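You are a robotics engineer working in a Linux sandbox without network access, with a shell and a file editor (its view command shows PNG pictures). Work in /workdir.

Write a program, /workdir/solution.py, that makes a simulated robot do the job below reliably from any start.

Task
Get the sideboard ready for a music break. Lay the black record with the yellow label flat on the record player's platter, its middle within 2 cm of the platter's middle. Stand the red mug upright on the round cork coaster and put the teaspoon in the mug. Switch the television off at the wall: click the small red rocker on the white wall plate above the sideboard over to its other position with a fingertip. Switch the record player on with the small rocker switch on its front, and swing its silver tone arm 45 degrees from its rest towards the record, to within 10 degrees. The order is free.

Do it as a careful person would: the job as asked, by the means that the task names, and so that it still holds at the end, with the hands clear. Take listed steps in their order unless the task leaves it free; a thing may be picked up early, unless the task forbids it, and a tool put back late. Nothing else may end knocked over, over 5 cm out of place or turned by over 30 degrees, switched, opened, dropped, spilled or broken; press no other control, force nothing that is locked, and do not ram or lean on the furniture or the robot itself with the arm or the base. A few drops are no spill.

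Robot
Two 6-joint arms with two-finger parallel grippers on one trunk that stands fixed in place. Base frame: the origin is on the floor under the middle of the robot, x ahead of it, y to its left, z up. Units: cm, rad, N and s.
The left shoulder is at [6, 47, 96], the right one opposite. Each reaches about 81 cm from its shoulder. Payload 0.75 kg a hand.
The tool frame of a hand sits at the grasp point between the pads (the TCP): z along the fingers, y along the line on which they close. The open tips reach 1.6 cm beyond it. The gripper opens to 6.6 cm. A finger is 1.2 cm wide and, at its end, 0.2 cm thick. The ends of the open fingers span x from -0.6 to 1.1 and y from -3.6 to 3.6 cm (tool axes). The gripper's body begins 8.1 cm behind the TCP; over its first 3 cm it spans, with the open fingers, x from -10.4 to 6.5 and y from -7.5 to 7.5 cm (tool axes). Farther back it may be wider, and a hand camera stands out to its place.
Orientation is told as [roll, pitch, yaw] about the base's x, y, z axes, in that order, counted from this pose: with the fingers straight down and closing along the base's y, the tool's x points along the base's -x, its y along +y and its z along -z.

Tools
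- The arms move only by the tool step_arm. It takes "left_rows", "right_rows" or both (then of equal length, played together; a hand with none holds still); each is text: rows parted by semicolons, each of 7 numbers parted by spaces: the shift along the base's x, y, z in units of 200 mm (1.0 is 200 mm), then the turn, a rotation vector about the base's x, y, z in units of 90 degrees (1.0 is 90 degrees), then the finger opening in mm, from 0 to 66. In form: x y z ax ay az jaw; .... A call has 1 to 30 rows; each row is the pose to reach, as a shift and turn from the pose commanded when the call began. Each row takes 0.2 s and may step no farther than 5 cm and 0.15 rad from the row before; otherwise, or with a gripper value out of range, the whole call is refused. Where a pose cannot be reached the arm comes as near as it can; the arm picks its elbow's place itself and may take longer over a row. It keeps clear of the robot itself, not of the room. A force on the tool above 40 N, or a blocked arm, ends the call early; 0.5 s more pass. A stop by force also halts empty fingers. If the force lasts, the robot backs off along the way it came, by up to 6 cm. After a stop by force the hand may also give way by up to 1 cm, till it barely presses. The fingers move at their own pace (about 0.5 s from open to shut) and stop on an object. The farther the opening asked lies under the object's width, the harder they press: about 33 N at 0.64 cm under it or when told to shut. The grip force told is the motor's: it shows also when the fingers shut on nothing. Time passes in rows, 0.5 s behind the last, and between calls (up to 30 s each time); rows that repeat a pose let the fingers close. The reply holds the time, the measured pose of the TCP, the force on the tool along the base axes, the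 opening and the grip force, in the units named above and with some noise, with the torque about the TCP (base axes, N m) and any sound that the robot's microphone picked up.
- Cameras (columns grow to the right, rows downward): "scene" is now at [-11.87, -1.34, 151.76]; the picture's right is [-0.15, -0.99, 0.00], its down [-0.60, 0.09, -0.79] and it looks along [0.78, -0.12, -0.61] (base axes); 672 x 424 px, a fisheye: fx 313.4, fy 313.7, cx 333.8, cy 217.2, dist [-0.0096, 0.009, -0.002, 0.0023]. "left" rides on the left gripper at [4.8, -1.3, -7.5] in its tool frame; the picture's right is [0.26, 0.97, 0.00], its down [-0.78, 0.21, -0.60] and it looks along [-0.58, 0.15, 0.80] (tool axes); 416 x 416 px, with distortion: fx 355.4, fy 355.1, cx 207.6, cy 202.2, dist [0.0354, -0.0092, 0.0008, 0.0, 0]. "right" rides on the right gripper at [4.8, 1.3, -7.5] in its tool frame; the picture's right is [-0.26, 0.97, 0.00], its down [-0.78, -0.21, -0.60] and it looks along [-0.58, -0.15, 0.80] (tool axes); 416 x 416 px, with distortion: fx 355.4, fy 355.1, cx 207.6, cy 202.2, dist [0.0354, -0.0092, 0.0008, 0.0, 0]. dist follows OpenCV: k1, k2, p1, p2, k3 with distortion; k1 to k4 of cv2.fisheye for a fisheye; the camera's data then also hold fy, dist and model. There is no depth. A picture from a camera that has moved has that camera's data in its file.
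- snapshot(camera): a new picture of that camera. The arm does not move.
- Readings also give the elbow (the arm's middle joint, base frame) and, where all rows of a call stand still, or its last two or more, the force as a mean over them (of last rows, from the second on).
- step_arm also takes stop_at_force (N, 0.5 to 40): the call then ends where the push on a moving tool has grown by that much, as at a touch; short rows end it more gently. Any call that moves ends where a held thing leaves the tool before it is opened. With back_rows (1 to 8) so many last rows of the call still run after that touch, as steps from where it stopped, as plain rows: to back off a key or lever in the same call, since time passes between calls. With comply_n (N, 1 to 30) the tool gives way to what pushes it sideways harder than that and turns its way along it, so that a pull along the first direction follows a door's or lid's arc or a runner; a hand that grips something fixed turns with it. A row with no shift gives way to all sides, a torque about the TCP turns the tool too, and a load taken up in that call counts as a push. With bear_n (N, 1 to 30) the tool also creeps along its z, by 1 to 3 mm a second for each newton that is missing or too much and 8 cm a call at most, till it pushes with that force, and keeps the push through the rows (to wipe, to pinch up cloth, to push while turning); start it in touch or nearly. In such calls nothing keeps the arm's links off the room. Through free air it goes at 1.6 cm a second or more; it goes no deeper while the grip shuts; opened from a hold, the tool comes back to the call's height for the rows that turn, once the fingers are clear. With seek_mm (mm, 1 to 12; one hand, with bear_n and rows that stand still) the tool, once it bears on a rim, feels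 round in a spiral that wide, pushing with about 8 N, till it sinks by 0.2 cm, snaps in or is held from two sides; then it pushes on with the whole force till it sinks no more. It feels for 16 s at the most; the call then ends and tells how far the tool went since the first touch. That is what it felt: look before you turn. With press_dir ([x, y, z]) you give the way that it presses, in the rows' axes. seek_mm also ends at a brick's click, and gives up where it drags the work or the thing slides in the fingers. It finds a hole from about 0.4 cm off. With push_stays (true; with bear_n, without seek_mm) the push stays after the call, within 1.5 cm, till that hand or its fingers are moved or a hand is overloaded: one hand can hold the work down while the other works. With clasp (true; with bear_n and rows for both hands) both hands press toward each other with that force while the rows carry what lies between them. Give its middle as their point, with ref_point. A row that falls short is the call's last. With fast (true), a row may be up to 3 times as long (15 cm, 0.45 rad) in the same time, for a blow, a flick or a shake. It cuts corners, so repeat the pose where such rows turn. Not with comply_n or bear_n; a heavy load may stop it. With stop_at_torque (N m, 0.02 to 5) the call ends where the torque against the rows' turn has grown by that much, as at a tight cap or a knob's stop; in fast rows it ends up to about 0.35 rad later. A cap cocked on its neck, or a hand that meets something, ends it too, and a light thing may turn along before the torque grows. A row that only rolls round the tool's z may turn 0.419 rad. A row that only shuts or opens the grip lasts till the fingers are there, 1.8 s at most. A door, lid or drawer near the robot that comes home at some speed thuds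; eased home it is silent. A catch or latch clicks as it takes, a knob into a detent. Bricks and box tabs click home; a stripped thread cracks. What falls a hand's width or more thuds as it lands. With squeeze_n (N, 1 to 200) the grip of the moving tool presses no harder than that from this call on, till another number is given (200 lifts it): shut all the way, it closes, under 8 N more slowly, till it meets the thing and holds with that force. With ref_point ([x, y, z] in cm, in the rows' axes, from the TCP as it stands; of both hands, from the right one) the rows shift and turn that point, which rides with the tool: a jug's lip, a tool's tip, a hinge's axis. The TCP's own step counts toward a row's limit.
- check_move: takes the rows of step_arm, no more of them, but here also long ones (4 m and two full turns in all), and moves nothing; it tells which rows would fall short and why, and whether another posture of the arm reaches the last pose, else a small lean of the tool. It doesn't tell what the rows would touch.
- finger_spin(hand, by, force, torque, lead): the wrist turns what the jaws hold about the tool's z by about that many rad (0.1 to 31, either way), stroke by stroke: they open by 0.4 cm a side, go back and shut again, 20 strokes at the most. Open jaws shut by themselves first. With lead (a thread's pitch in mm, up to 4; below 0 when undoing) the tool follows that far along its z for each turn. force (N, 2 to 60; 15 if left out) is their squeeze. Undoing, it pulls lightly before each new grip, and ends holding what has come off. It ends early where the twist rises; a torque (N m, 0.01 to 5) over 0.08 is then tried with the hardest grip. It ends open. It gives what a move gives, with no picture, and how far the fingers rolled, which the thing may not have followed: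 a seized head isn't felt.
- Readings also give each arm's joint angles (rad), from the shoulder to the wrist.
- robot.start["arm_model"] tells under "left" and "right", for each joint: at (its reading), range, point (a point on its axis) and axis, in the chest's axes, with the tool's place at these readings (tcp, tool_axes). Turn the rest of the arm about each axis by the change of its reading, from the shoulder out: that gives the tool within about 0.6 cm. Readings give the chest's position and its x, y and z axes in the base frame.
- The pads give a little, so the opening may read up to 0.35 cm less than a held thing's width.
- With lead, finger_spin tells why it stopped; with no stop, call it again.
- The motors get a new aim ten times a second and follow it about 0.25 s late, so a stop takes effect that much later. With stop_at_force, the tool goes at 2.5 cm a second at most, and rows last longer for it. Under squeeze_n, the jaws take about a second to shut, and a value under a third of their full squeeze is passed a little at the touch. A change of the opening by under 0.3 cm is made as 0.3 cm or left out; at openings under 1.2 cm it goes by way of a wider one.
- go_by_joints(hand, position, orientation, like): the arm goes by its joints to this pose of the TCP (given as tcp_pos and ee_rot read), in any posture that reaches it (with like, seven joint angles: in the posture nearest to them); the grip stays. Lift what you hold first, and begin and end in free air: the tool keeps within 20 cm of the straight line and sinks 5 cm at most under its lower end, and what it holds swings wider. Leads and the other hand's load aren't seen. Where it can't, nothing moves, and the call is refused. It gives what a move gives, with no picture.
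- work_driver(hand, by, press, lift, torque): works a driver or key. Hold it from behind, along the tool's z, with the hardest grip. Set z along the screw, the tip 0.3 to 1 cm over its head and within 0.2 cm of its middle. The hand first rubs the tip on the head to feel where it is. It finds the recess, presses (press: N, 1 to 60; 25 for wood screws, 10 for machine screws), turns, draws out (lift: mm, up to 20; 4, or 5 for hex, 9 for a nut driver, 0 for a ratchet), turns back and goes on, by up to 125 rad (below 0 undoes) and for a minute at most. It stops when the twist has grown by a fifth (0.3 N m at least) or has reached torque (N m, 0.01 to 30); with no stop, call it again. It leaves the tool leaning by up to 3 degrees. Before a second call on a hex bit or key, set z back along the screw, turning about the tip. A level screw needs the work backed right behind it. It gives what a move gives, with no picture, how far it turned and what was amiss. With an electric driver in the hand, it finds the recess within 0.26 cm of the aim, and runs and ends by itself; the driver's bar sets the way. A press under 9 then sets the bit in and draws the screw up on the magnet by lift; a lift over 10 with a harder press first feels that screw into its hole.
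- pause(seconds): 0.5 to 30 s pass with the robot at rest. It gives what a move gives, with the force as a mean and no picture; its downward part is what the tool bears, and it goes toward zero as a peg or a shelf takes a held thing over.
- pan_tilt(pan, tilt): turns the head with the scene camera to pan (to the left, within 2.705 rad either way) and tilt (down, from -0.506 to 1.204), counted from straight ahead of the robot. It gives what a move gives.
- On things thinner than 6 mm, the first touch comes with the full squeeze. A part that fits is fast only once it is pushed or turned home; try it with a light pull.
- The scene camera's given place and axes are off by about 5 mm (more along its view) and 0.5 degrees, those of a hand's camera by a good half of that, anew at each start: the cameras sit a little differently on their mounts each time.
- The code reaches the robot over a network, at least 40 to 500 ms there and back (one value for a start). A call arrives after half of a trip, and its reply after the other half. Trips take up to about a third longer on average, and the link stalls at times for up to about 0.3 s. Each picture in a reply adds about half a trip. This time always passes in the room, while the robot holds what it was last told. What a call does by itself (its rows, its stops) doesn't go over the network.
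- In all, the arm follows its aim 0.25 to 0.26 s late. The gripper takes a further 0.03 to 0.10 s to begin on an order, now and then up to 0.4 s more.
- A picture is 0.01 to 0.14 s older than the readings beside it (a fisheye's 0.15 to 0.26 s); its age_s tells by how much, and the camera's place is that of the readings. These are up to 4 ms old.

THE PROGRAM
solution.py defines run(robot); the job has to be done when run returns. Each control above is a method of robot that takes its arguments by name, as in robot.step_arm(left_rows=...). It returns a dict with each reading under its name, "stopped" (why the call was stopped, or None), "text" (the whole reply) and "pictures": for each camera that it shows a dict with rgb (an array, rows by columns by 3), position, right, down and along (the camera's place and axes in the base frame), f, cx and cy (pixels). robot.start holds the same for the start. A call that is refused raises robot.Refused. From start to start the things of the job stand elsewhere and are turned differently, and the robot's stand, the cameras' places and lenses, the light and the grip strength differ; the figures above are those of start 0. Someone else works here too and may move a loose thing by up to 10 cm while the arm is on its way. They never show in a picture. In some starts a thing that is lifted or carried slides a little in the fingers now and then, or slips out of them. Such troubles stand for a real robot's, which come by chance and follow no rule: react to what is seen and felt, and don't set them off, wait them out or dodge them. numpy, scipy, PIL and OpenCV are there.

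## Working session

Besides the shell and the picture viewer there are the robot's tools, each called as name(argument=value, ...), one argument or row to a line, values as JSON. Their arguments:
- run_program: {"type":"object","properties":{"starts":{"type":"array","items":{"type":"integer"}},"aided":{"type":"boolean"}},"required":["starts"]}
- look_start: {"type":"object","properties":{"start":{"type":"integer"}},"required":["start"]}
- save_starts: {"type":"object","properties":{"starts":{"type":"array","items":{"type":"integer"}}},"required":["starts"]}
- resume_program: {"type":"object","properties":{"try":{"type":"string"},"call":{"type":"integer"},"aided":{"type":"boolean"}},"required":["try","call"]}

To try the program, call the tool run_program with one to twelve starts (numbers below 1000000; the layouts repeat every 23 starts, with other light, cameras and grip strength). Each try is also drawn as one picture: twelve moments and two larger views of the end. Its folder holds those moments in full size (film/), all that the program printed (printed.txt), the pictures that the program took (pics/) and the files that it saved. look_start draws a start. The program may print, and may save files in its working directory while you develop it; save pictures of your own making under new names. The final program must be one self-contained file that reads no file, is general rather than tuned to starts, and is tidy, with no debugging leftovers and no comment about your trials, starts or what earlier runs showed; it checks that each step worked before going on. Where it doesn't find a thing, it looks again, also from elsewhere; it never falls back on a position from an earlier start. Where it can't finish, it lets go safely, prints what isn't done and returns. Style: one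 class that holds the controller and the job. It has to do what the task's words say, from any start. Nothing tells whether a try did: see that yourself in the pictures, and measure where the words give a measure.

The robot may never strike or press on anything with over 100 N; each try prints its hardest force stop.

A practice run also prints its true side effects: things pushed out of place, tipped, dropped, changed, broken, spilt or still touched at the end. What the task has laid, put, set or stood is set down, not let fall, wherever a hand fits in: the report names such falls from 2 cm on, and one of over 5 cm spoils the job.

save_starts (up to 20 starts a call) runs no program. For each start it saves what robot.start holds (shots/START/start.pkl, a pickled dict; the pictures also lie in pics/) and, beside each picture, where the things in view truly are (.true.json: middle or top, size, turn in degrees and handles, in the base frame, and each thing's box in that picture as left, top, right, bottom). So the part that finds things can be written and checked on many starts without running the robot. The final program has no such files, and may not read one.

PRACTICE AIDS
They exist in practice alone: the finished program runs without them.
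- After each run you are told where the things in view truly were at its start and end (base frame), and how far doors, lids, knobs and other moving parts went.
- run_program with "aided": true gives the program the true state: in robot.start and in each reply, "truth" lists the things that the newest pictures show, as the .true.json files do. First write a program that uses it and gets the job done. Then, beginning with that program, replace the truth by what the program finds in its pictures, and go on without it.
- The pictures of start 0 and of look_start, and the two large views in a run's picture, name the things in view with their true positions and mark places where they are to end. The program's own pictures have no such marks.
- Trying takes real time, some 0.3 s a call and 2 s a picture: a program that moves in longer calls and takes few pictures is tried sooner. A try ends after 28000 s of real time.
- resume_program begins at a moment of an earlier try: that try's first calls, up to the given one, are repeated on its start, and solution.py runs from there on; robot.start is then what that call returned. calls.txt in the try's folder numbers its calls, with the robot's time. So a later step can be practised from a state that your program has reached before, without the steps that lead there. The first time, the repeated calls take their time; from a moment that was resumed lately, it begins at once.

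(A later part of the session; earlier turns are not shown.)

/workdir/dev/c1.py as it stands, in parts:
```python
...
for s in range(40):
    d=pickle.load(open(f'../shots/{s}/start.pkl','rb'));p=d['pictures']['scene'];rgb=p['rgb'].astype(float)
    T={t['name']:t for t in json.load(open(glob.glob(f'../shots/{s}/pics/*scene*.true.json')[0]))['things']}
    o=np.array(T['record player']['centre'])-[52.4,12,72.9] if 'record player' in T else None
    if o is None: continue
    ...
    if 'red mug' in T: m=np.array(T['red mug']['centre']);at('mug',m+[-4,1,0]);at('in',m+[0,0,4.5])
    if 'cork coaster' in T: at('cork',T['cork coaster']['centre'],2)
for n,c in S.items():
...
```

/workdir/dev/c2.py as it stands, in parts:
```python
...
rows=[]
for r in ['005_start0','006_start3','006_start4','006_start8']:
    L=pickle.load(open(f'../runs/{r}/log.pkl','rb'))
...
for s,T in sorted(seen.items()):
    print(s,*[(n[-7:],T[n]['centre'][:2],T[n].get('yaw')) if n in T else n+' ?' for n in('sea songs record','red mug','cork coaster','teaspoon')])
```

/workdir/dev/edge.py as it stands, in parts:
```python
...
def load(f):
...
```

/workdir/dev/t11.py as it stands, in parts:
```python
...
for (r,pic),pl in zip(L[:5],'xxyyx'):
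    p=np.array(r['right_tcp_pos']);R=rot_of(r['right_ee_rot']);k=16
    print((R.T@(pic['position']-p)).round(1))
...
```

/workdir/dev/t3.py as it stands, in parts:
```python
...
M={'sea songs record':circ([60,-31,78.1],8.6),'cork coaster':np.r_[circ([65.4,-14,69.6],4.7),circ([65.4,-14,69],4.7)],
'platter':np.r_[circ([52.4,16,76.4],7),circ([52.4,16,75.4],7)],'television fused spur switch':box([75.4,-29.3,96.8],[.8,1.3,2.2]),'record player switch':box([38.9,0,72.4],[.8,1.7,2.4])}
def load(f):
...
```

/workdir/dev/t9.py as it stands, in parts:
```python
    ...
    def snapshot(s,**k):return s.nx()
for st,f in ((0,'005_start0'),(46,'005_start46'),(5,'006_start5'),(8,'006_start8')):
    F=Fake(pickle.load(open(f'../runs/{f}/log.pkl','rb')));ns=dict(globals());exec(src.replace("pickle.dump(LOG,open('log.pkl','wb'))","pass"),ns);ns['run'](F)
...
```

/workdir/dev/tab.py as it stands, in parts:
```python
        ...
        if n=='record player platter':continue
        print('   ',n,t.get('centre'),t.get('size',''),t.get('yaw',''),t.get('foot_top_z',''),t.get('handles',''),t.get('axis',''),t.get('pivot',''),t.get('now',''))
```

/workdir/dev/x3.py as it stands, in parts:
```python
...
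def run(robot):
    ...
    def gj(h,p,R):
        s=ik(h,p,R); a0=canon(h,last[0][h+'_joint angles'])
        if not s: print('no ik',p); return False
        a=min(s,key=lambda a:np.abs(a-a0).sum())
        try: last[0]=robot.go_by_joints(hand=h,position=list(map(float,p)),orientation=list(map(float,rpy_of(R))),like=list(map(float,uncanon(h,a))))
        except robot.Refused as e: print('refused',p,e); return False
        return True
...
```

View /workdir/dev/s.png

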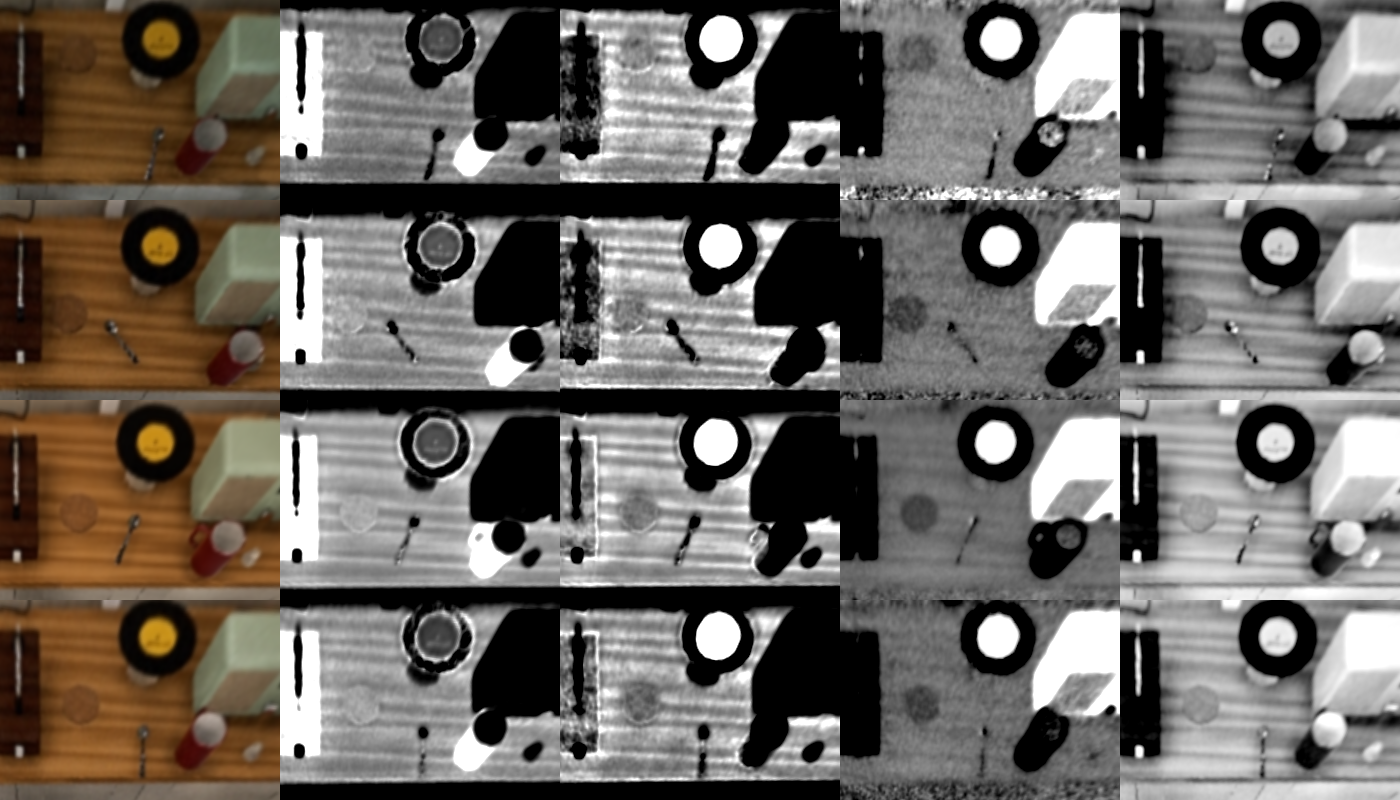

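```bash
cd /workdir/dev; cat > a_head.py <<'E'
"""Gets the sideboard ready for a music break.

The head camera finds the things. Outlines matched in every picture feed one Kalman filter
that holds the things' places and the errors of the arms and cameras. Each step is planned
with that model, looked at from close by, done and checked. Units: cm, rad, N.
"""
import itertools

import cv2
import numpy as np
from scipy import ndimage
from scipy.spatial import ConvexHull
from scipy.spatial.transform import Rotation

DEG = np.pi / 180
HANDS = ('right', 'left')
UP = np.array([0., 0., 1.])
BOARD = 69.0                    # height of the sideboard; the filter corrects the robot's stand


# ---------------------------------------------------------------- poses

def frame(shift=(0, 0, 0), turn=(0, 0, 0)):
    """The 4 x 4 pose with this shift and rotation vector."""
    pose = np.eye(4)
    pose[:3, :3] = cv2.Rodrigues(np.array(turn, float))[0]
    pose[:3, 3] = shift
    return pose


def spin(axis, angle):
    """A turn about the x (0), y (1) or z (2) axis."""
    pose, i, j = np.eye(4), (axis + 1) % 3, (axis + 2) % 3
    pose[i, i] = pose[j, j] = np.cos(angle)
    pose[j, i], pose[i, j] = np.sin(angle), -np.sin(angle)
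    return pose


def inverse(pose):
    out = np.eye(4)
    out[:3, :3] = pose[:3, :3].T
    out[:3, 3] = -out[:3, :3] @ pose[:3, 3]
    return out


def apply(pose, points):
    return np.asarray(points, float) @ pose[:3, :3].T + pose[:3, 3]


def turn_of(pose):
    return Rotation.from_matrix(pose[:3, :3]).as_rotvec()


def yaw_of(pose):
    return np.arctan2(pose[1, 0], pose[0, 0])


def lean_of(pose):
    return np.arccos(np.clip(pose[2, 2], -1, 1))


def wrap(angle):
    return (angle + np.pi) % (2 * np.pi) - np.pi


def unit(vectors):
    return vectors / (np.linalg.norm(vectors, axis=-1, keepdims=True) + 1e-12)


def raised(pose, height):
    return frame(height * UP) @ pose


def backed(pose, distance):
    return pose @ frame((0, 0, -distance))


def pointing(place, azimuth, tilt, roll=0.0):
    """A tool pose: fingers tilted from straight down toward the azimuth, then rolled."""
    return frame(place) @ spin(2, azimuth) @ spin(1, np.pi - tilt) @ spin(2, roll)


def line(start, end, step=1.0):
    """Poses after start up to end, at most step cm and step times 3 degrees apart."""
    shift, turn = end[:3, 3] - start[:3, 3], turn_of(inverse(start) @ end)
    count = int(max(np.linalg.norm(shift), np.linalg.norm(turn) / (3 * DEG)) / step) + 1
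    return [frame(shift * part) @ start @ frame(turn=turn * part)
            for part in np.arange(1, count + 1) / count]


# ---------------------------------------------------------------- the arms

SHOULDER = {'right': np.array([6., -47., 96.]), 'left': np.array([6., 47., 96.])}
JOINT_SIGN = {'right': np.ones(6), 'left': np.array([-1., 1, 1, -1, 1, -1])}
UPPER_ARM, FOREARM, WRIST_TO_TCP = np.array([5.955, 0., 30.]), 30.0, 20.0
JOINT_LOW = np.array([-3.054, -1.815, 0.035, -3.054, -1.833, -3.054])
JOINT_HIGH = np.array([3.054, 1.222, 3.107, 3.054, 2.199, 3.054])
JOINT_LAG = np.array([0.17, 0.85, 0.5, 0.25, 0.28, 0.27]) * DEG     # by friction
FLANGE = frame((WRIST_TO_TCP, 0, 0), (0, np.pi / 2, 0))


def links(hand, joints):
    """Poses of the elbow, the wrist and the tool."""
    elbow = frame(SHOULDER[hand]) @ spin(2, joints[0]) @ spin(1, joints[1]) @ frame(UPPER_ARM)
    wrist = elbow @ spin(1, joints[2] - np.pi / 2) @ frame((FOREARM, 0, 0))
    return elbow, wrist, wrist @ spin(0, joints[3]) @ spin(1, joints[4]) @ spin(0, joints[5]) @ FLANGE


def postures(hand, pose):
    """Joint angles that give this tool pose, with the wrist bent either way."""
    wrist = pose[:3, 3] - WRIST_TO_TCP * pose[:3, 2] - SHOULDER[hand]
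    span, upper = np.linalg.norm(wrist), np.linalg.norm(UPPER_ARM)
    if not 5 < span < upper + FOREARM - 0.3:
        return []
    crank = np.arctan2(UPPER_ARM[0], UPPER_ARM[2])
    waist = np.arctan2(wrist[1], wrist[0])
    shoulder = (np.arccos(wrist[2] / span) - crank
                - np.arccos((upper ** 2 + span ** 2 - FOREARM ** 2) / (2 * upper * span)))
    elbow = np.pi + crank - np.arccos((upper ** 2 + FOREARM ** 2 - span ** 2) / (2 * upper * FOREARM))
    rest = (spin(2, waist) @ spin(1, shoulder + elbow - np.pi / 2)).T[:3, :3] @ pose[:3, :3] @ FLANGE[:3, :3].T
    return [np.array([waist, shoulder, elbow, np.arctan2(side * rest[1, 0], -side * rest[2, 0]),
                      side * np.arccos(np.clip(rest[0, 0], -1, 1)),
                      np.arctan2(side * rest[0, 1], side * rest[0, 2])]) for side in (1, -1)]


# ---------------------------------------------------------------- shapes

def ring(radius, z, x=0.0, y=0.0, count=40):
    angles = np.arange(count) * 2 * np.pi / count
    return np.c_[x + radius * np.cos(angles), y + radius * np.sin(angles), np.full(count, z)]


def drum(radius, low, high, x=0.0, y=0.0):
    return np.vstack([ring(radius, low, x, y), ring(radius, high, x, y)])


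def block(xs, ys, zs):
    return np.array(list(itertools.product(xs, ys, zs)), float)


def part(corners, cue=None, above=-np.inf):
    """A convex piece of a thing. Its outline is matched by the cue, above the given height."""
    planes = None
    if np.ptp(corners[:, 2]) > 0:
        planes = np.unique(ConvexHull(corners).equations.round(5), axis=0)
    return {'corners': corners, 'planes': planes, 'cue': cue, 'above': above}


def finger(side, opening, sections):
    """Corners of a finger's cross sections, in the tool frame."""
    return np.array([[x, side * (opening / 2 + y), z]
                     for z, back, front, thick in sections for x in (back, front) for y in (0, thick)])


def spots(inside, reach=18.0):
    """The cells of a thing's own plan that lie inside a shape."""
    x, y = np.meshgrid(*[np.arange(-reach, reach + 0.01, CELL / 2)] * 2)
    return np.c_[x.ravel(), y.ravel()][inside(x, y).ravel()]


def disc(outer, inner=0.0):
    return spots(lambda x, y: (np.hypot(x, y) <= outer) & (np.hypot(x, y) >= inner))


def oblong(half_x, half_y):
    return spots(lambda x, y: (abs(x) <= half_x) & (abs(y) <= half_y))


# A finger's cross sections: z, least x, greatest x, thickness.
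FINGER = np.array([[1.6, -0.49, 0.48, 0.24], [0.0, -0.7, 0.87, 0.7], [-2.0, -0.96, 1.37, 1.27],
                   [-3.7, -1.9, 2.0, 2.1], [-5.4, -3.2, 3.2, 3.5], [-8.1, -3.3, 3.3, 3.8]])
GRIPPER_BODY = np.vstack([block((-3, 3), np.linspace(-7.5, 7.5, 7), (-8.1, -11)),
                          block((4.5, 6.5), (-2.5, 2.5), (-7.3, -10)),
                          block((-6.5, -10.4), (-2.4, 2.4), (-10, -14.5)),
                          *[ring(3.6, z, count=8) for z in (-13, -16.5, -20, -23)]])

# Each thing has its origin under its middle; rockers and the tone arm have theirs at the pivot.
RECORD_RADIUS, MUG_RADIUS, MUG_HEIGHT, COASTER_HEIGHT, SPOON_END = 8.6, 4.0, 9.0, 0.6, 6.5
PLATTER = np.array([0., 4., 7.4])                   # middle of its top, on the player
TONE_PIVOT, TONE_PIN = np.array([8.5, -12., 8.]), np.array([-15.5, 0., 2.3])
PLAYER_ROCKER, ROCKER_THROW = np.array([-13.4, -12., 3.4]), 12 * DEG
ROCKER_SIZE = {'wall rocker': (0.5, 0.8, 1.3), 'player rocker': (0.5, 0.8, 1.15)}   # half sizes
SHAPES = {
    'player': [part(block((-13, 13), (-17, 17), (0, 5.85)), 'dark', 5.0),
               part(drum(7.0, 5.85, 7.35, *PLATTER[:2])),
               part(ring(6.76, PLATTER[2], *PLATTER[:2]), 'dark')],
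    'tone arm': [part(block((-16.9, 2.9), (-0.75, 0.75), (0, 1.3))),
                 part(block((-1.6, 1.6), (-1.6, 1.6), (-2.2, 1.3))),
                 part(drum(0.45, 1.3, 3.3, TONE_PIN[0]))],
    'record': [part(drum(RECORD_RADIUS, 0, 0.2), 'dark'), part(ring(4.0, 0.22), 'yellow')],
    'jar': [part(drum(4.2, -9, -0.1))],
    'mug': [part(drum(MUG_RADIUS, 0, MUG_HEIGHT), 'red'), part(ring(3.65, MUG_HEIGHT), 'white'),
            part(block((4, 7.3), (-0.7, 0.7), (2, 7.8)))],
    'coaster': [part(drum(4.7, 0, COASTER_HEIGHT - 0.35)), part(ring(4.78, 0.3), 'seam')],
    'spoon': [part(np.vstack([block([-SPOON_END], (-0.65, 0.65), (0, 0.25)),
                              block([2.8], (-0.27, 0.27), (0, 0.25))]), 'metal'),
              part(np.vstack([ring(1, 0.6) * (1.85, 1.25, 1), [[0, 0, 0]]]) + (4.7, 0, 0), 'metal')],
    'radio': [part(block((-7, 6), (-13.5, 13.5), (0, 14.5))), part(block((0, 5.5), (-13, 0), (14, 35)))],
    'wall plate': [part(block((0.3, 3), (-4.3, 4.3), (-4.3, 4.3))),
                   part(block((-0.7, 9), (-150, 150), (-60, -6))),       # plugs and cables
                   part(block((0.5, 9), (-150, 150), (-6, 60))),
                   part(block((-7, 9), (-150, 150), (11.5, 99)))],       # television
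    **{name: [part(block((-x, x), (-y, y), (-z, z)), 'red' if name == 'wall rocker' else 'white')]
       for name, (x, y, z) in ROCKER_SIZE.items()},
    'room': [part(block((25, 150), (-150, 150), (0, BOARD))),
             part(block((-60, 19), (-70, 70), (0, 85))),                 # the robot's own trunk
             part(block((-60, 2), (-25, 25), (0, 170)))]}
LOOSE = ('record', 'mug', 'coaster', 'spoon')

# Colour weights under which a part is brighter than what lies around it.
CUES = {'dark': (-0.3, -0.5, -0.2), 'seam': (-0.3, -0.5, -0.2), 'yellow': (0.6, 0.6, -0.6),
        'white': (0, 0.3, 0.7), 'red': (1, -1.55, 0), 'metal': (-1, 0, 1)}

# Seen from above: the yaws to try, and patches of (colour, height, cells, share that is enough).
CELL = 0.5
PLAN = np.stack(np.meshgrid(np.arange(22, 95, CELL), np.arange(-100, 70, CELL), indexing='ij'), -1)
PATTERNS = {
    'player': (np.arange(-24, 25, 3), [('brown', 5.8, oblong(13, 17), 1), ('brown', 0.5, oblong(13, 17), 1)]),
    'radio': (np.arange(-30, 31, 6), [('green', 14, oblong(5.5, 13), 1), ('pale', 1, oblong(5.5, 13), 1)]),
    'record': ([0], [('yellow', 0.2, disc(3.8), 1), ('black', 0.2, disc(8.2, 4.4), 0.8)]),
    'mug': ([0], [('white', 9, disc(3.5), 1), ('china', 1, disc(3.9), 1), ('red', 4, disc(7), 0.12)]),
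    'coaster': ([0], [('cork', 0.5, disc(4.6), 1), ('wood', 0.5, disc(6.3, 5), 0.7)]),
    'spoon': (np.arange(0, 360, 7.5), [
        ('metal', 0.3, spots(lambda x, y: (abs(x + 1.9) < 4.6) & (abs(y) < 0.3)), 1),
        ('metal', 0.5, spots(lambda x, y: np.hypot((x - 4.7) / 1.8, y / 1.2) < 1), 1),
        ('bare', 0, spots(lambda x, y: (abs(x + 2.3) < 4.4) & (abs(y - 1.6) < 0.3)), 0.9),
        ('bare', 0, spots(lambda x, y: (abs(x + 2.3) < 4.4) & (abs(y + 1.6) < 0.3)), 0.9)])}


# ---------------------------------------------------------------- pictures

def project(picture, points):
    """Pixels of points given in the camera's own frame."""
    k = picture['dist']
    x, y, z = np.moveaxis(points, -1, 0)
    if picture['model'] == 'fisheye':
        off = np.hypot(x, y) + 1e-12
        angle = np.arctan2(off, z)
        scale = angle * np.polyval([k[3], k[2], k[1], k[0], 1], angle ** 2) / off
        u, v = x * scale, y * scale
    else:
        x, y = x / np.maximum(z, 1e-3), y / np.maximum(z, 1e-3)
        off = np.minimum(x * x + y * y, 2.0)
        scale = np.polyval([k[4], k[1], k[0], 1], off)
        u = x * scale + 2 * k[2] * x * y + k[3] * (off + 2 * x * x)
        v = y * scale + 2 * k[3] * x * y + k[2] * (off + 2 * y * y)
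    return np.stack([picture['cx'] + picture['f'] * u, picture['cy'] + picture['fy'] * v], -1)


def ray_of(picture, pixel):
    """The direction, in the camera's own frame, that shows at this pixel."""
    ray = UP.copy()
    for _ in range(30):
        ray[:2] += (pixel - project(picture, ray)) / picture['f']
    return unit(ray)


def camera_of(picture):
    """The camera's pose as the robot reads it."""
    pose = frame(picture['position'])
    pose[:3, :3] = Rotation.from_matrix(np.array([picture[k] for k in ('right', 'down', 'along')]).T).as_matrix()
    return pose


def sample(image, pixels, outside=0.0):
    return ndimage.map_coordinates(image, [pixels[..., 1], pixels[..., 0]], order=1, cval=outside)


def colour_classes(rgb):
    """How much each pixel looks like each material, measured against the sideboard's wood."""
    red, green, blue = np.moveaxis(rgb, -1, 0)
    traits = [rgb.mean(-1), (red - green) / (red + green + 10), (green - blue) / (green + blue + 10),
              (green - blue) / np.maximum(red - blue, 5)]
    oak = (traits[0] > 40) & (abs(traits[1] - 0.2) < 0.07) & (abs(traits[2] - 0.37) < 0.13)
    usual = [np.median(t[oak]) for t in traits] if oak.sum() > 500 else [70, 0.2, 0.36, 0.5]
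    light, redness, yellowness, hue = traits[0] / usual[0], *[t - u for t, u in zip(traits[1:], usual[1:])]
    bare = (light > 0.55) & (abs(redness) < 0.07) & (abs(yellowness) < 0.11)
    cork = bare * np.clip(-hue / 0.045, 0, 1)
    pale = (light > 0.75) & (redness < -0.08) & (yellowness < -0.17)
    leaf = pale & (redness < -0.205) & (yellowness > -0.3)
    ruby = (redness > 0.17) & (light > 0.17)
    classes = {'bare': bare, 'wood': bare - cork, 'cork': cork, 'pale': pale, 'green': leaf,
               'white': pale & ~leaf, 'red': ruby, 'china': ruby | pale, 'black': light < 0.35,
               'brown': (light < 0.62) & (light > 0.12) & (abs(redness - 0.07) < 0.1),
               'yellow': (yellowness > 0.13) & (light > 0.9), 'metal': np.clip(-yellowness / 0.2 - 0.2, 0, 1)}
    return {name: image.astype(np.float32) for name, image in classes.items()}


def outline(corners, eye, spacing):
    """Points along a convex part's silhouette and its direction there; spacing is an angle."""
    rays = corners - eye
    axis = unit(unit(rays).mean(0))
    across = unit(np.cross(axis, np.eye(3)[np.argmin(abs(axis))]))
    if (rays @ axis).min() < 0.5:
        return np.zeros((0, 3)), np.zeros((0, 3))
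    flat = np.c_[rays @ across, rays @ np.cross(axis, across)] / (rays @ axis)[:, None]
    order = cv2.convexHull(flat.astype(np.float32), returnPoints=False).ravel()
    loop = np.r_[order, order[0]]
    walked = np.r_[0, np.cumsum(np.linalg.norm(np.diff(flat[loop], axis=0), axis=1))]
    count = int(np.clip(walked[-1] / spacing, 20, 70))
    at = np.interp((np.arange(count) + 0.5) * walked[-1] / count, walked, np.arange(len(loop)))
    first, along = corners[loop[at.astype(int)]], np.diff(corners[loop], axis=0)[at.astype(int)]
    return first + along * (at % 1)[:, None], unit(along)


def hidden_by(planes, points, eye, margin):
    """Which points a convex solid, grown by the margin, hides from the eye."""
    start = points @ planes[:, :3].T + planes[:, 3] - margin
    slope = (eye - points) @ planes[:, :3].T + 1e-9
    enter = np.where(slope < 0, -start / slope, -np.inf).max(1)
    leave = np.where(slope > 0, -start / slope, np.inf).min(1)
    return (enter < leave) & (enter > 0) & (enter < 1)


def edge_offsets(view, cues, pixels, normals, window):
    """How far along each normal the best edge lies, and whether there is one."""
    steps = np.arange(-window - 3, window + 3.01, 0.5)
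    spread = np.stack([-normals[:, 1], normals[:, 0]], 1)[:, None] * np.array([-1.2, 0, 1.2])[:, None]
    lines = pixels[:, None, None] + spread[:, :, None] + steps[:, None] * normals[:, None, None]
    strength = np.zeros((len(pixels), len(steps) - 12))
    for cue in set(cues):
        value = sample(view['cues'][cue], lines[cues == cue]).mean(1)
        if cue == 'seam':
            strength[cues == cue] = 1.5 * (value[:, 6:-6] - np.maximum(value[:, :-12], value[:, 12:]))
        else:
            strength[cues == cue] = value[:, 4:-8] - value[:, 8:-4]
    steps = steps[6:-6]
    free = sample(view['free'], lines[:, 1, 6:-6]) > 0.99
    strength *= free | (cues == 'finger')[:, None]
    best = np.argmax(strength * np.exp(-0.5 * (steps / window) ** 2), 1)
    rows, inner = np.arange(len(best)), np.clip(best, 1, len(steps) - 2)
    before, peak, after = (strength[rows, inner + k] for k in (-1, 0, 1))
    offset = steps[inner] + np.clip(0.25 * (before - after) / (before - 2 * peak + after - 1e-9), -0.5, 0.5)
    return offset, (best == inner) & (peak > 0.07) & (before > 0) & (after > 0)


E
cat > b_model.py <<'E'
class MusicBreak:
    """The controller and the job."""

    def __init__(self, robot):
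        self.robot = robot
        self.joints, self.read, self.opening = {}, {}, {}
        self.nodes, self.slots = {}, {}         # name: (parent, pose on it); name: its errors' places
        self.errors, self.spread = np.zeros(0), np.zeros((0, 0))
        self.looked_from = {}
        self.take_readings(robot.start)
        self.put('room', np.eye(4), np.zeros(6))
        self.put('stand', np.eye(4), [0, 0, 1.0, 0, 0, 0])
        self.put('scene camera', np.eye(4), [0.6, 0.6, 1.0] + [0.6 * DEG] * 3, 'stand')
        for hand in HANDS:
            self.doubt(hand + ' joints', np.array([0.7, 0.7, 0.7, 2.6, 2.6, 3.6]) * DEG)
            self.doubt(hand + ' base', [0.5] * 3 + [0.5 * DEG] * 3)
            self.doubt(hand + ' play', PLAY)
            mount = inverse(self.read[hand]) @ camera_of(robot.start['pictures'][hand])
            self.put(hand + ' camera', mount, [0.3] * 3 + [0.35 * DEG] * 3, hand)
        self.start_moving()

    # ------------------------------------------------------------ the model

    def take_readings(self, reply):
        self.reply = reply
        for hand in HANDS:
            self.joints[hand] = np.delete(reply[hand + '_joint angles'], 2) * JOINT_SIGN[hand]
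            turn = Rotation.from_euler('xyz', reply[hand + '_ee_rot']).as_rotvec()
            self.read[hand] = frame(reply[hand + '_tcp_pos'], turn) @ spin(1, np.pi)
            self.opening[hand] = reply[hand + '_gripper_width']

    def doubt(self, name, sigma):
        """Starts six errors anew, with these standard deviations or this covariance."""
        if name not in self.slots:
            self.slots[name] = slice(len(self.errors), len(self.errors) + 6)
            self.errors, self.spread = np.pad(self.errors, (0, 6)), np.pad(self.spread, (0, 6))
        slot = self.slots[name]
        self.errors[slot] = self.spread[slot] = self.spread[:, slot] = 0
        self.spread[slot, slot] = np.diag(np.square(sigma)) if np.ndim(sigma) == 1 else sigma

    def loosen(self, name, sigma):
        self.spread[self.slots[name], self.slots[name]] += np.diag(np.square(sigma))

    def put(self, name, pose, sigma, parent=None):
        self.nodes[name] = (parent, pose)
        self.doubt(name, sigma)

    def forget(self, name):
        self.nodes.pop(name, None)
        self.doubt(name, np.zeros(6))

    def arm_base(self, hand, errors):
        """Where the arm is truly mounted, against where the readings take it to be."""
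        base = errors[self.slots[hand + ' base']]
        return self.pose('stand', errors) @ frame(SHOULDER[hand] + base[:3], base[3:]) @ frame(-SHOULDER[hand])

    def pose(self, name, errors=None):
        """The true pose of a thing, a camera or a hand."""
        errors = self.errors if errors is None else errors
        if name in HANDS:
            joints, play = self.joints[name], errors[self.slots[name + ' play']]
            bent = links(name, joints + errors[self.slots[name + ' joints']])[2] @ inverse(links(name, joints)[2])
            return self.arm_base(name, errors) @ bent @ self.read[name] @ frame(play[:3], play[3:])
        parent, pose = self.nodes[name]
        own = errors[self.slots[name]]
        pose = pose @ frame(own[:3], own[3:])
        return pose if parent is None else self.pose(parent, errors) @ pose

    def place(self, name):
        return self.pose(name)[:3, 3]

    def solids(self, without=()):
        """Every solid part as (thing's name, its planes in the base frame)."""
        return [(name, piece['planes'] @ inverse(self.pose(name)))
                for name in self.nodes if name not in without
                for piece in SHAPES.get(name, ()) if piece['planes'] is not None]

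    def visible(self, points, eye, owner, margin=0.25):
        seen = np.ones(len(points), bool)
        for name, planes in self.solids(without=(owner, 'room')):
            seen &= ~hidden_by(planes, points, eye, margin)
        return seen

    # ------------------------------------------------------------ seeing

    def snapshot(self, eye):
        """Takes a picture and prepares it for matching."""
        picture = self.robot.snapshot(camera=eye)['pictures'][eye]
        rgb = cv2.GaussianBlur(picture['rgb'].astype(np.float32), (0, 0), 0.7)
        level = max(np.percentile(rgb.mean(-1), 75), 50)
        cues = {cue: rgb @ np.float32(weights) / level for cue, weights in CUES.items()}
        view = {'eye': eye, 'camera': eye + ' camera', 'picture': picture, 'rgb': rgb,
                'cues': {**cues, 'finger': cues['dark']}}
        if eye in HANDS:
            self.read[eye] = camera_of(picture) @ inverse(self.nodes[view['camera']][1])
            self.fade_play(eye)
        else:
            self.nodes['scene camera'] = ('stand', camera_of(picture))
        self.mask_hands(view)
        return view

    def fade_play(self, hand):
        """What was learnt of a hand's small errors holds only near the posture where it was seen."""
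        moved = np.linalg.norm(self.joints[hand] - self.looked_from.get(hand, np.inf))
        kept, slot = np.exp(-moved / 0.8 - 0.03), self.slots[hand + ' play']
        self.errors[slot] *= kept
        self.spread[slot] *= kept
        self.spread[:, slot] *= kept
        self.loosen(hand + ' play', PLAY * np.sqrt(1 - kept ** 2))
        self.looked_from[hand] = self.joints[hand]

    def mask_hands(self, view):
        """Marks where the robot's own fingers and arms cover the picture."""
        covered = np.zeros(view['rgb'].shape[:2], np.uint8)
        to_camera = inverse(self.pose(view['camera']))
        for hand in HANDS if view['eye'] == 'scene' else [view['eye']]:
            tool = self.pose(hand)
            pieces = [apply(tool, finger(side, self.opening[hand], FINGER[k:k + 2]))
                      for side in (1, -1) for k in range(4)]
            if view['eye'] == 'scene':
                elbow, wrist, _ = links(hand, self.joints[hand])
                cube = block((-3, 3), (-3, 3), (-3, 3))
                pieces += [apply(tool, GRIPPER_BODY), np.vstack([apply(elbow, cube), apply(wrist, cube)])]
            for corners in pieces:
                corners = apply(to_camera, corners)
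                corners[:, 2] = np.maximum(corners[:, 2], 0.5)
                cv2.fillConvexPoly(covered, cv2.convexHull(project(view['picture'], corners).astype(np.int32)), 1)
        view['free'] = np.zeros(covered.shape, np.float32)
        view['free'][3:-3, 3:-3] = 1 - cv2.dilate(covered, np.ones((9, 9)))[3:-3, 3:-3]

    def pixels(self, view, points):
        return project(view['picture'], apply(inverse(self.pose(view['camera'])), points))

    def outlines(self, view, names):
        """Unhidden outline points near the picture: (thing, cue, points, directions, middle) for each part."""
        eye, size = self.place(view['camera']), np.array(view['free'].shape[::-1])
        pieces = [(name, piece) for name in names for piece in SHAPES[name] if piece['cue']]
        if view['eye'] in HANDS and self.opening[view['eye']] > 6:
            pieces += [(view['eye'], part(finger(side, self.opening[view['eye']], FINGER[:3]), 'finger', -1.2))
                       for side in (1, -1)]
        found = []
        for name, piece in pieces:
            pose = self.pose(name)
            points, along = outline(piece['corners'], apply(inverse(pose), eye), 0.012)
            world = apply(pose, points)
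            keep = (points[:, 2] >= piece['above']) & (abs(self.pixels(view, world) - size / 2) < size * 0.65).all(1)
            if name not in HANDS:
                keep &= self.visible(world, eye, name)
            if keep.sum() >= 4:
                found.append((name, piece['cue'], points[keep], along[keep], piece['corners'].mean(0)))
        return found

    def drawn(self, view, outlines, errors, normals=False):
        """Where the outlines fall in the picture, and on request their outward normals."""
        to_camera = inverse(self.pose(view['camera'], errors))
        poses = {name: to_camera @ self.pose(name, errors) for name in {entry[0] for entry in outlines}}
        pixels = project(view['picture'], np.vstack([apply(poses[name], points) for name, _, points, _, _ in outlines]))
        if not normals:
            return pixels
        ahead, within = (project(view['picture'], np.vstack(points)) - pixels for points in zip(*[
            (apply(poses[name], points + 0.01 * along), apply(poses[name], points + 0.01 * (middle - points)))
            for name, _, points, along, middle in outlines]))
        across = unit(np.c_[ahead[:, 1], -ahead[:, 0]])
        return pixels, across * np.where((across * within).sum(1) > 0, -1, 1)[:, None]

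    def linearise(self, view, names, root, guess):
        """The outlines at a guess, with the slopes of their pixels along the columns of root."""
        prior, self.errors = self.errors, self.errors + root @ guess
        self.mask_hands(view)
        outlines, errors = self.outlines(view, names), self.errors
        self.errors = prior
        if not outlines:
            return None
        pixels = self.drawn(view, outlines, errors)
        slopes = np.stack([(self.drawn(view, outlines, errors + 0.01 * column) - pixels) / 0.01 for column in root.T], -1)
        owners, cues = (np.concatenate([[entry[k]] * len(entry[2]) for entry in outlines]) for k in (0, 1))
        sizes = np.concatenate([[len(entry[2])] * len(entry[2]) for entry in outlines])
        return outlines, slopes, owners, cues, sizes

    def rough_match(self, view, outlines, slopes, cues):
        """Tries a grid of guesses along the three ways in which the outlines are least certain."""
        pixels, normals = self.drawn(view, outlines, self.errors, normals=True)
        use = (cues != 'finger') & (cues != 'seam')
        if not use.any():
            return np.zeros(slopes.shape[2])
        blur = 1.5 if view['eye'] == 'scene' else 4.0
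        _, sizes, ways = np.linalg.svd(slopes[use].reshape(-1, slopes.shape[2]), full_matrices=False)
        counts = np.minimum(3 * sizes[:3] / np.sqrt(use.sum()) / blur, [16, 16, 4]).astype(int)
        guesses = block(*[np.arange(-n, n + 1) * 3 / max(n, 1) for n in counts]) @ ways[:3]
        score = -0.3 * (guesses ** 2).sum(1)
        size = np.array(view['free'].shape[::-1])
        for cue in set(cues[use]):
            soft, rows = cv2.GaussianBlur(view['cues'][cue], (0, 0), blur), cues == cue
            slope = np.dstack(np.gradient(soft)[::-1]) * (2.5 * blur * view['free'])[..., None]
            at = np.clip(np.rint(pixels[rows] + np.einsum('nij,gj->gni', slopes[rows], guesses)), 0, size - 1).astype(int)
            score += np.clip(-(slope[at[..., 1], at[..., 0]] * normals[rows]).sum(-1) / 0.3, -0.5, 1).sum(1)
        return guesses[np.argmax(score)]

    def match(self, view, names):
        """Fits the model to a picture: the new errors, their spread, and each thing's share of good points."""
        values, vectors = np.linalg.eigh(self.spread)
        root = vectors[:, values > 1e-11] * np.sqrt(values[values > 1e-11])
        guess = np.zeros(root.shape[1])
        model = self.linearise(view, names, root, guess)
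        if model is not None:
            guess = self.rough_match(view, model[0], model[1], model[3])
        for windows in ((6, 4), (3, 2, 2)) if view['eye'] == 'scene' else ((16, 11, 7), (5, 3, 3)):
            model = self.linearise(view, names, root, guess)
            if model is None:
                return self.errors, self.spread, {}
            outlines, slopes, owners, cues, sizes = model
            for window in windows:
                pixels, normals = self.drawn(view, outlines, self.errors + root @ guess, normals=True)
                offsets, there = edge_offsets(view, cues, pixels, normals, window)
                rows = np.einsum('ni,nij->nj', normals, slopes)
                wanted, left = offsets + rows @ guess, offsets
                for _ in range(4):
                    weights = there * np.minimum(1, 12 / sizes) / (1 + (3 * left / window) ** 2) / (window / 4) ** 2
                    knowledge = np.eye(len(guess)) + rows.T @ (weights[:, None] * rows)
                    guess = np.linalg.solve(knowledge, rows.T @ (weights * wanted))
                    left = wanted - rows @ guess
        good = there & (abs(left) < (0.9 if view['eye'] == 'scene' else 1.8))
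        free = sample(view['free'], pixels) > 0.99
        shares = {name: good[free & (owners == name)].mean() for name in names if (free & (owners == name)).sum() >= 8}
        view['fit'] = (pixels, good, free, cues, owners, left)
        return self.errors + root @ guess, root @ np.linalg.solve(knowledge, root.T), shares

    def learn(self, view, names=None):
        """Takes in the things that a picture confirms and returns their names."""
        names = [name for name in names or self.nodes if name in self.nodes and name in SHAPES]
        while names:
            errors, spread, shares = self.match(view, names)
            view['shares'] = {**view.get('shares', {}), **shares}
            if not shares:
                break
            worst = min(shares, key=shares.get)
            if shares[worst] >= 0.5:
                self.errors, self.spread = errors, (spread + spread.T) / 2
                return set(shares)
            names = [name for name in shares if name != worst]
        return set()

    def look(self, eye):
        return self.learn(self.snapshot(eye))

    def overhead(self, view, colour, height):
        """A colour class as a plan of the level at this height."""
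        if 'classes' not in view:
            view['classes'] = colour_classes(view['rgb'])
        pixels = self.pixels(view, np.dstack([PLAN, np.full(PLAN.shape[:2], height)]))
        return cv2.remap(view['classes'][colour] * view['free'], pixels.astype(np.float32), None, cv2.INTER_LINEAR)

    def candidates(self, view, name, height=BOARD):
        """The few poses at which a picture looks most like the thing, as (score, pose), best first."""
        yaws, patches = PATTERNS[name]
        plans = [self.overhead(view, colour, height + above) for colour, above, _, _ in patches]
        scores = np.ones((len(yaws),) + PLAN.shape[:2], np.float32)
        for score, yaw in zip(scores, yaws):
            for plan, (_, _, cells, enough) in zip(plans, patches):
                cells = np.rint(cells @ spin(2, yaw * DEG)[:2, :2].T / CELL).astype(int)
                reach = abs(cells).max()
                kernel = np.zeros((2 * reach + 1,) * 2, np.float32)
                np.add.at(kernel, tuple((cells + reach).T), 1 / len(cells))
                score *= np.clip(cv2.filter2D(plan, -1, kernel, borderType=cv2.BORDER_CONSTANT) / enough, 0, 1)
        found = []
        while len(found) < 3 and scores.max() > 0.12:
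            k, i, j = np.unravel_index(np.argmax(scores), scores.shape)
            found.append((scores.max(), frame((*PLAN[i, j], height)) @ spin(2, yaws[k] * DEG)))
            scores[:, np.linalg.norm(PLAN - PLAN[i, j], axis=-1) < 6] = 0
        return found

    def along_sight(self, view, place, sigma):
        """The covariance of a place that is known across the line of sight and little along it."""
        sight = np.r_[unit(place - self.place(view['camera'])), 0, 0, 0]
        return np.diag([0.5, 0.5, 0.5, 0, 0, 0]) + sigma ** 2 * np.outer(sight, sight)

    def find(self, view, name):
        """Searches a whole picture for a thing and enters it in the model."""
        self.forget(name)
        if name == 'wall plate':
            return self.find_wall_plate(view)
        levels = (0, 4.5, 9, 13.5) if name == 'record' else (0,)
        found = [entry for level in levels for entry in self.candidates(view, name, BOARD + level)]
        for score, pose in sorted(found, key=lambda entry: -entry[0])[:3]:
            turns = 5 * DEG * (name in ('player', 'spoon'))
            sigma = self.along_sight(view, pose[:3, 3], 4) if name == 'record' else [1, 1, 0, 0, 0, turns]
            self.put(name, pose, sigma)
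            view.setdefault('scores', {})[name] = score
            faint = name == 'radio' or (name == 'coaster' and view['eye'] == 'scene')
            if score > 0.3 if faint else name in self.learn(view, [name]):
                return True
        self.forget(name)
        return False

    def find_wall_plate(self, view):
        """The wall rocker is a small red spot amid white, on the wall behind the sideboard."""
        depth = np.nonzero(self.overhead(view, 'bare', BOARD).sum(1) * CELL > 15)[0]
        count, labels = cv2.connectedComponents(view['classes']['red'].astype(np.uint8))
        camera = self.pose(view['camera'])
        for label in range(1, count if len(depth) else 0):
            sight = camera[:3, :3] @ ray_of(view['picture'], np.argwhere(labels == label).mean(0)[::-1])
            place = camera[:3, 3] + sight * (PLAN[depth[-1], 0, 0] - 2 - camera[0, 3]) / sight[0]
            around = self.pixels(view, place + ring(3.0, 0)[:, [2, 0, 1]])
            if place[2] > BOARD + 12 and sample(view['classes']['pale'], around).mean() > 0.85:
                self.put('wall plate', frame(place), self.along_sight(view, place, 2))
                self.put('wall rocker', np.eye(4), [0, 0, 0, 0, ROCKER_THROW, 0], 'wall plate')
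                if self.learn(view, ['wall rocker']):
                    return True
        self.forget('wall rocker')
        self.forget('wall plate')
        return False

E
sed -i 's/^FLANGE = /PLAY = np.array([0.2] * 3 + [0.3 * DEG] * 3)                        # of a tool, from pose to pose\nFLANGE = /' a_head.py
cat > off.py <<'E'
"offline replay helpers"
import pickle,sys,glob,json,time
src=open('/workdir/dev/a_head.py').read()+open('/workdir/dev/b_model.py').read()+"    def start_moving(self): pass\n"
exec(compile(src,'ab','exec'))
np.set_printoptions(precision=2,suppress=True,linewidth=200)
class Fake:
    def __init__(s,start): s.start=start
    def snapshot(s,camera): return {'pictures':{camera:s.pic}}
def draw(view,scale=1):
    im=(255*(view['picture']['rgb'][:,:,::-1]/255)**.75).astype(np.uint8);im=cv2.resize(im,None,fx=scale,fy=scale,interpolation=cv2.INTER_CUBIC)
    if 'fit' in view:
        px,good,free=view['fit'][:3]
        for u,g,f in zip(px,good,free): cv2.circle(im,tuple(np.round(((u+.5)*scale-.5)*16).astype(int)),14,(0,255,0) if g else (0,0,255) if f else (255,128,0),-1,cv2.LINE_AA,4)
    return im
def tile(ims,cols,out='/workdir/dev/s.png',scale=1):
    ims=ims+[ims[0]*0]*(-len(ims)%cols);cv2.imwrite(out,cv2.resize(np.vstack([np.hstack(ims[i:i+cols]) for i in range(0,len(ims),cols)]),None,fx=scale,fy=scale,interpolation=cv2.INTER_AREA))
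LAY=pickle.load(open('/workdir/dev/layouts.pkl','rb'))
TN={'player':'record player','record':'sea songs record','mug':'red mug','coaster':'cork coaster','spoon':'teaspoon','wall plate':'television fused spur switch'}
def err(m,s,n):
    T=LAY[s%23].get(TN[n])
    if T is None or n not in m.nodes: return None
    p=np.array(T['pivot'] if n=='wall plate' else T['centre'][:2]+[T['foot_top_z'][0]]);e=m.place(n)-p
    if n=='spoon': e[2]=wrap(yaw_of(m.pose(n))-(T['yaw']+90)*DEG)/DEG
    if n=='player': e[2]=yaw_of(m.pose(n))/DEG
    return e
RUNS={0:'005_start0',23:'005_start23',46:'005_start46',3:'006_start3',4:'006_start4',5:'006_start5',8:'006_start8'}
def replay(s):
    L=pickle.load(open(f'/workdir/runs/{RUNS[s]}/log.pkl','rb'));rb=Fake(L[0][1]);m=MusicBreak(rb)
    for n,r in L[1:]:
        if 't' in r: m.take_readings(r)
        if n=='snap':
            (eye,rb.pic),=r['pictures'].items();yield m,eye
def survey(m,v):
    for n in ('player','record','radio','mug','coaster','spoon','wall plate'): m.find(v,n)
    m.put('tone arm',frame(TONE_PIVOT),np.zeros(6),'player');m.put('player rocker',frame(PLAYER_ROCKER),[.1,.1,.1,0,ROCKER_THROW,0],'player')
    m.put('jar',m.pose('record'),np.zeros(6))
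E
cat > o1.py <<'E'
from off import *
ims=[]
for s in RUNS:
    m,eye=next(replay(s));t=time.time();v=m.snapshot(eye);survey(m,v);print(s,round(time.time()-t,1),{k:round(float(x),2) for k,x in v['scores'].items()},{k:round(float(x),2) for k,x in v['shares'].items()})
    print('   ',*[f"{n[:4]} {err(m,s,n)}" for n in TN],'radio',m.place('radio') if 'radio' in m.nodes else None)
    m.learn(v);ims.append(draw(v,3)[150:830,560:1560])
tile(ims[:4],2,scale=.85)
E
python o1.py
```

```text
0 1.3 {'player': 0.2, 'record': 1.0, 'radio': 0.87, 'mug': 0.34, 'coaster': 0.83, 'spoon': 0.65} {'player': 0.92, 'record': 1.0, 'mug': 0.49, 'spoon': 0.8, 'wall rocker': 1.0}
    play [ 1.92 -0.72  0.  ] reco [ 0.49 -0.59  1.25] mug None coas [ 1.6 -1.   0. ] spoo [ 1.48 -0.92 -1.09] wall [ 2.72 -1.49 -0.29] radio [ 56. -57.  69.]
23 1.2 {'player': 0.19, 'record': 1.0, 'radio': 0.85, 'mug': 0.86, 'coaster': 0.92, 'spoon': 0.53} {'player': 0.96, 'record': 1.0, 'mug': 0.51, 'spoon': 0.85, 'wall rocker': 1.0}
    play [1.32 0.56 0.42] reco [0.3  0.68 1.17] mug [-0.24  0.68  0.  ] coas [1.1 0.5 0. ] spoo [1.12 0.16 0.15] wall [ 2.59 -0.1  -0.43] radio [ 55.5 -55.5  69. ]
46 1.2 {'record': 0.99, 'radio': 0.83, 'mug': 0.38, 'coaster': 0.84, 'spoon': 0.36} {'record': 1.0, 'mug': 0.57, 'spoon': 0.9, 'wall rocker': 0.95}
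    play None reco [ 0.58 -1.21  2.69] mug [ 1.51 -2.26  0.  ] coas [ 2.6 -2.   0. ] spoo [ 2.71 -2.6   0.  ] wall [ 4.78 -2.31 -0.23] radio [ 55.  -56.5  69. ]Traceback (most recent call last):
  File "/workdir/dev/o1.py", line 6, in <module>
    m.learn(v);ims.append(draw(v,3)[150:830,560:1560])
    ~~~~~~~^^^
  File "ab", line 569, in learn
  File "ab", line 541, in match
  File "ab", line 507, in linearise
  File "ab", line 485, in outlines
  File "ab", line 417, in visible
  File "ab", line 411, in solids
  File "ab", line 404, in pose
  File "ab", line 401, in pose
KeyError: 'player'
```

View /workdir/dev/s.png

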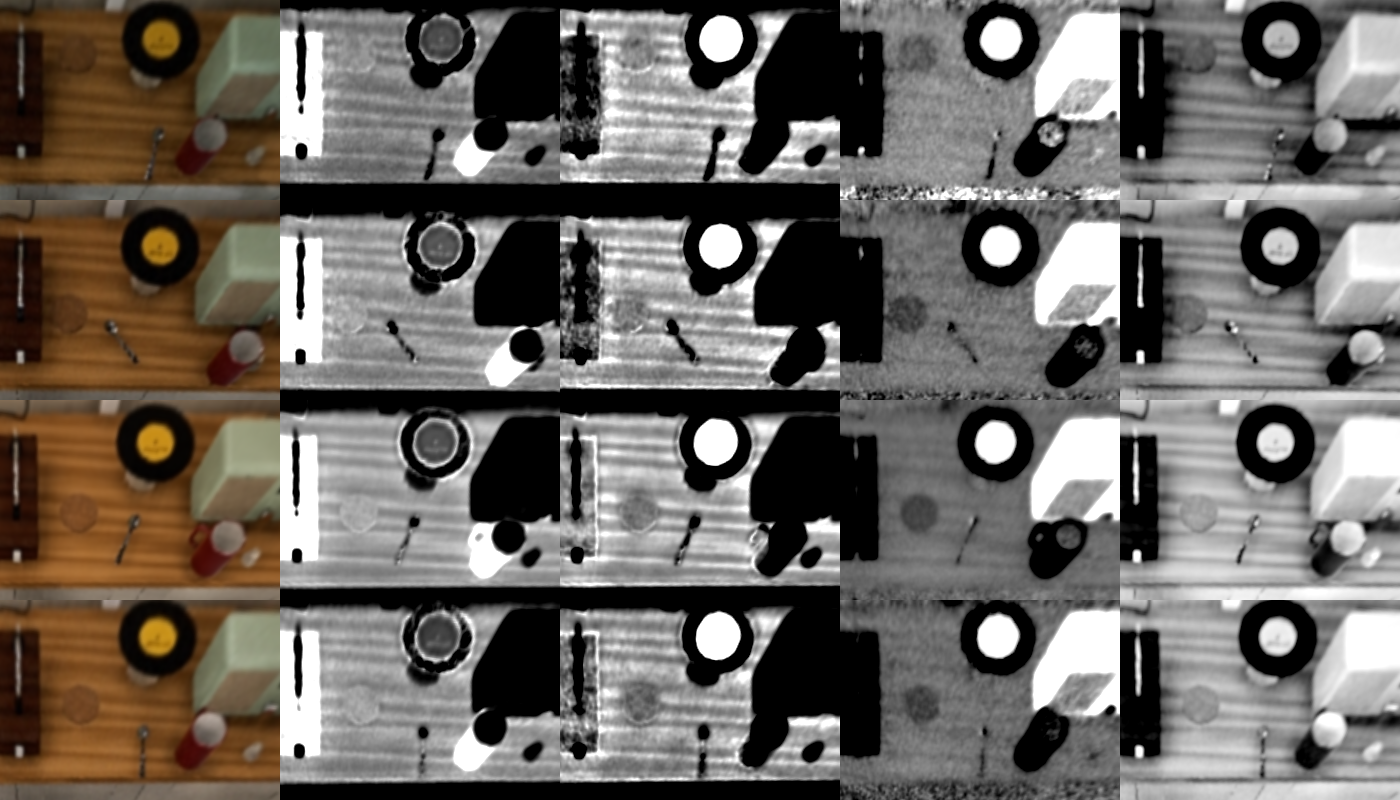

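```bash
cd /workdir/dev; cat > o2.py <<'E'
from off import *
ims=[]
for s in (0,46,4):
    m,eye=next(replay(s));v=m.snapshot(eye);C=colour_classes(v['rgb'])
    f=lambda *n:(np.dstack([C[k] for k in n])*255).astype(np.uint8)[90:280,180:540]
    ims+=[f('pale','brown','red'),f('white','green','cork'),f('metal','bare','yellow')]
    rgb=v['rgb'];w=np.median(rgb[C['bare']>0],0)
    print(s,w,[np.median(sample(rgb[...,k],m.pixels(v,block(np.arange(42,46),np.arange(3,26),[75])))).round() for k in range(3)])
tile(ims,3,scale=1.3)
E
python o2.py
```

```text
0 [93.52 60.9  25.99] [np.float32(34.0), np.float32(15.0), np.float32(7.0)]
46 [92.59 55.01 20.37] [np.float32(34.0), np.float32(12.0), np.float32(4.0)]
4 [131.31  80.85  35.92] [np.float32(57.0), np.float32(25.0), np.float32(9.0)]
```

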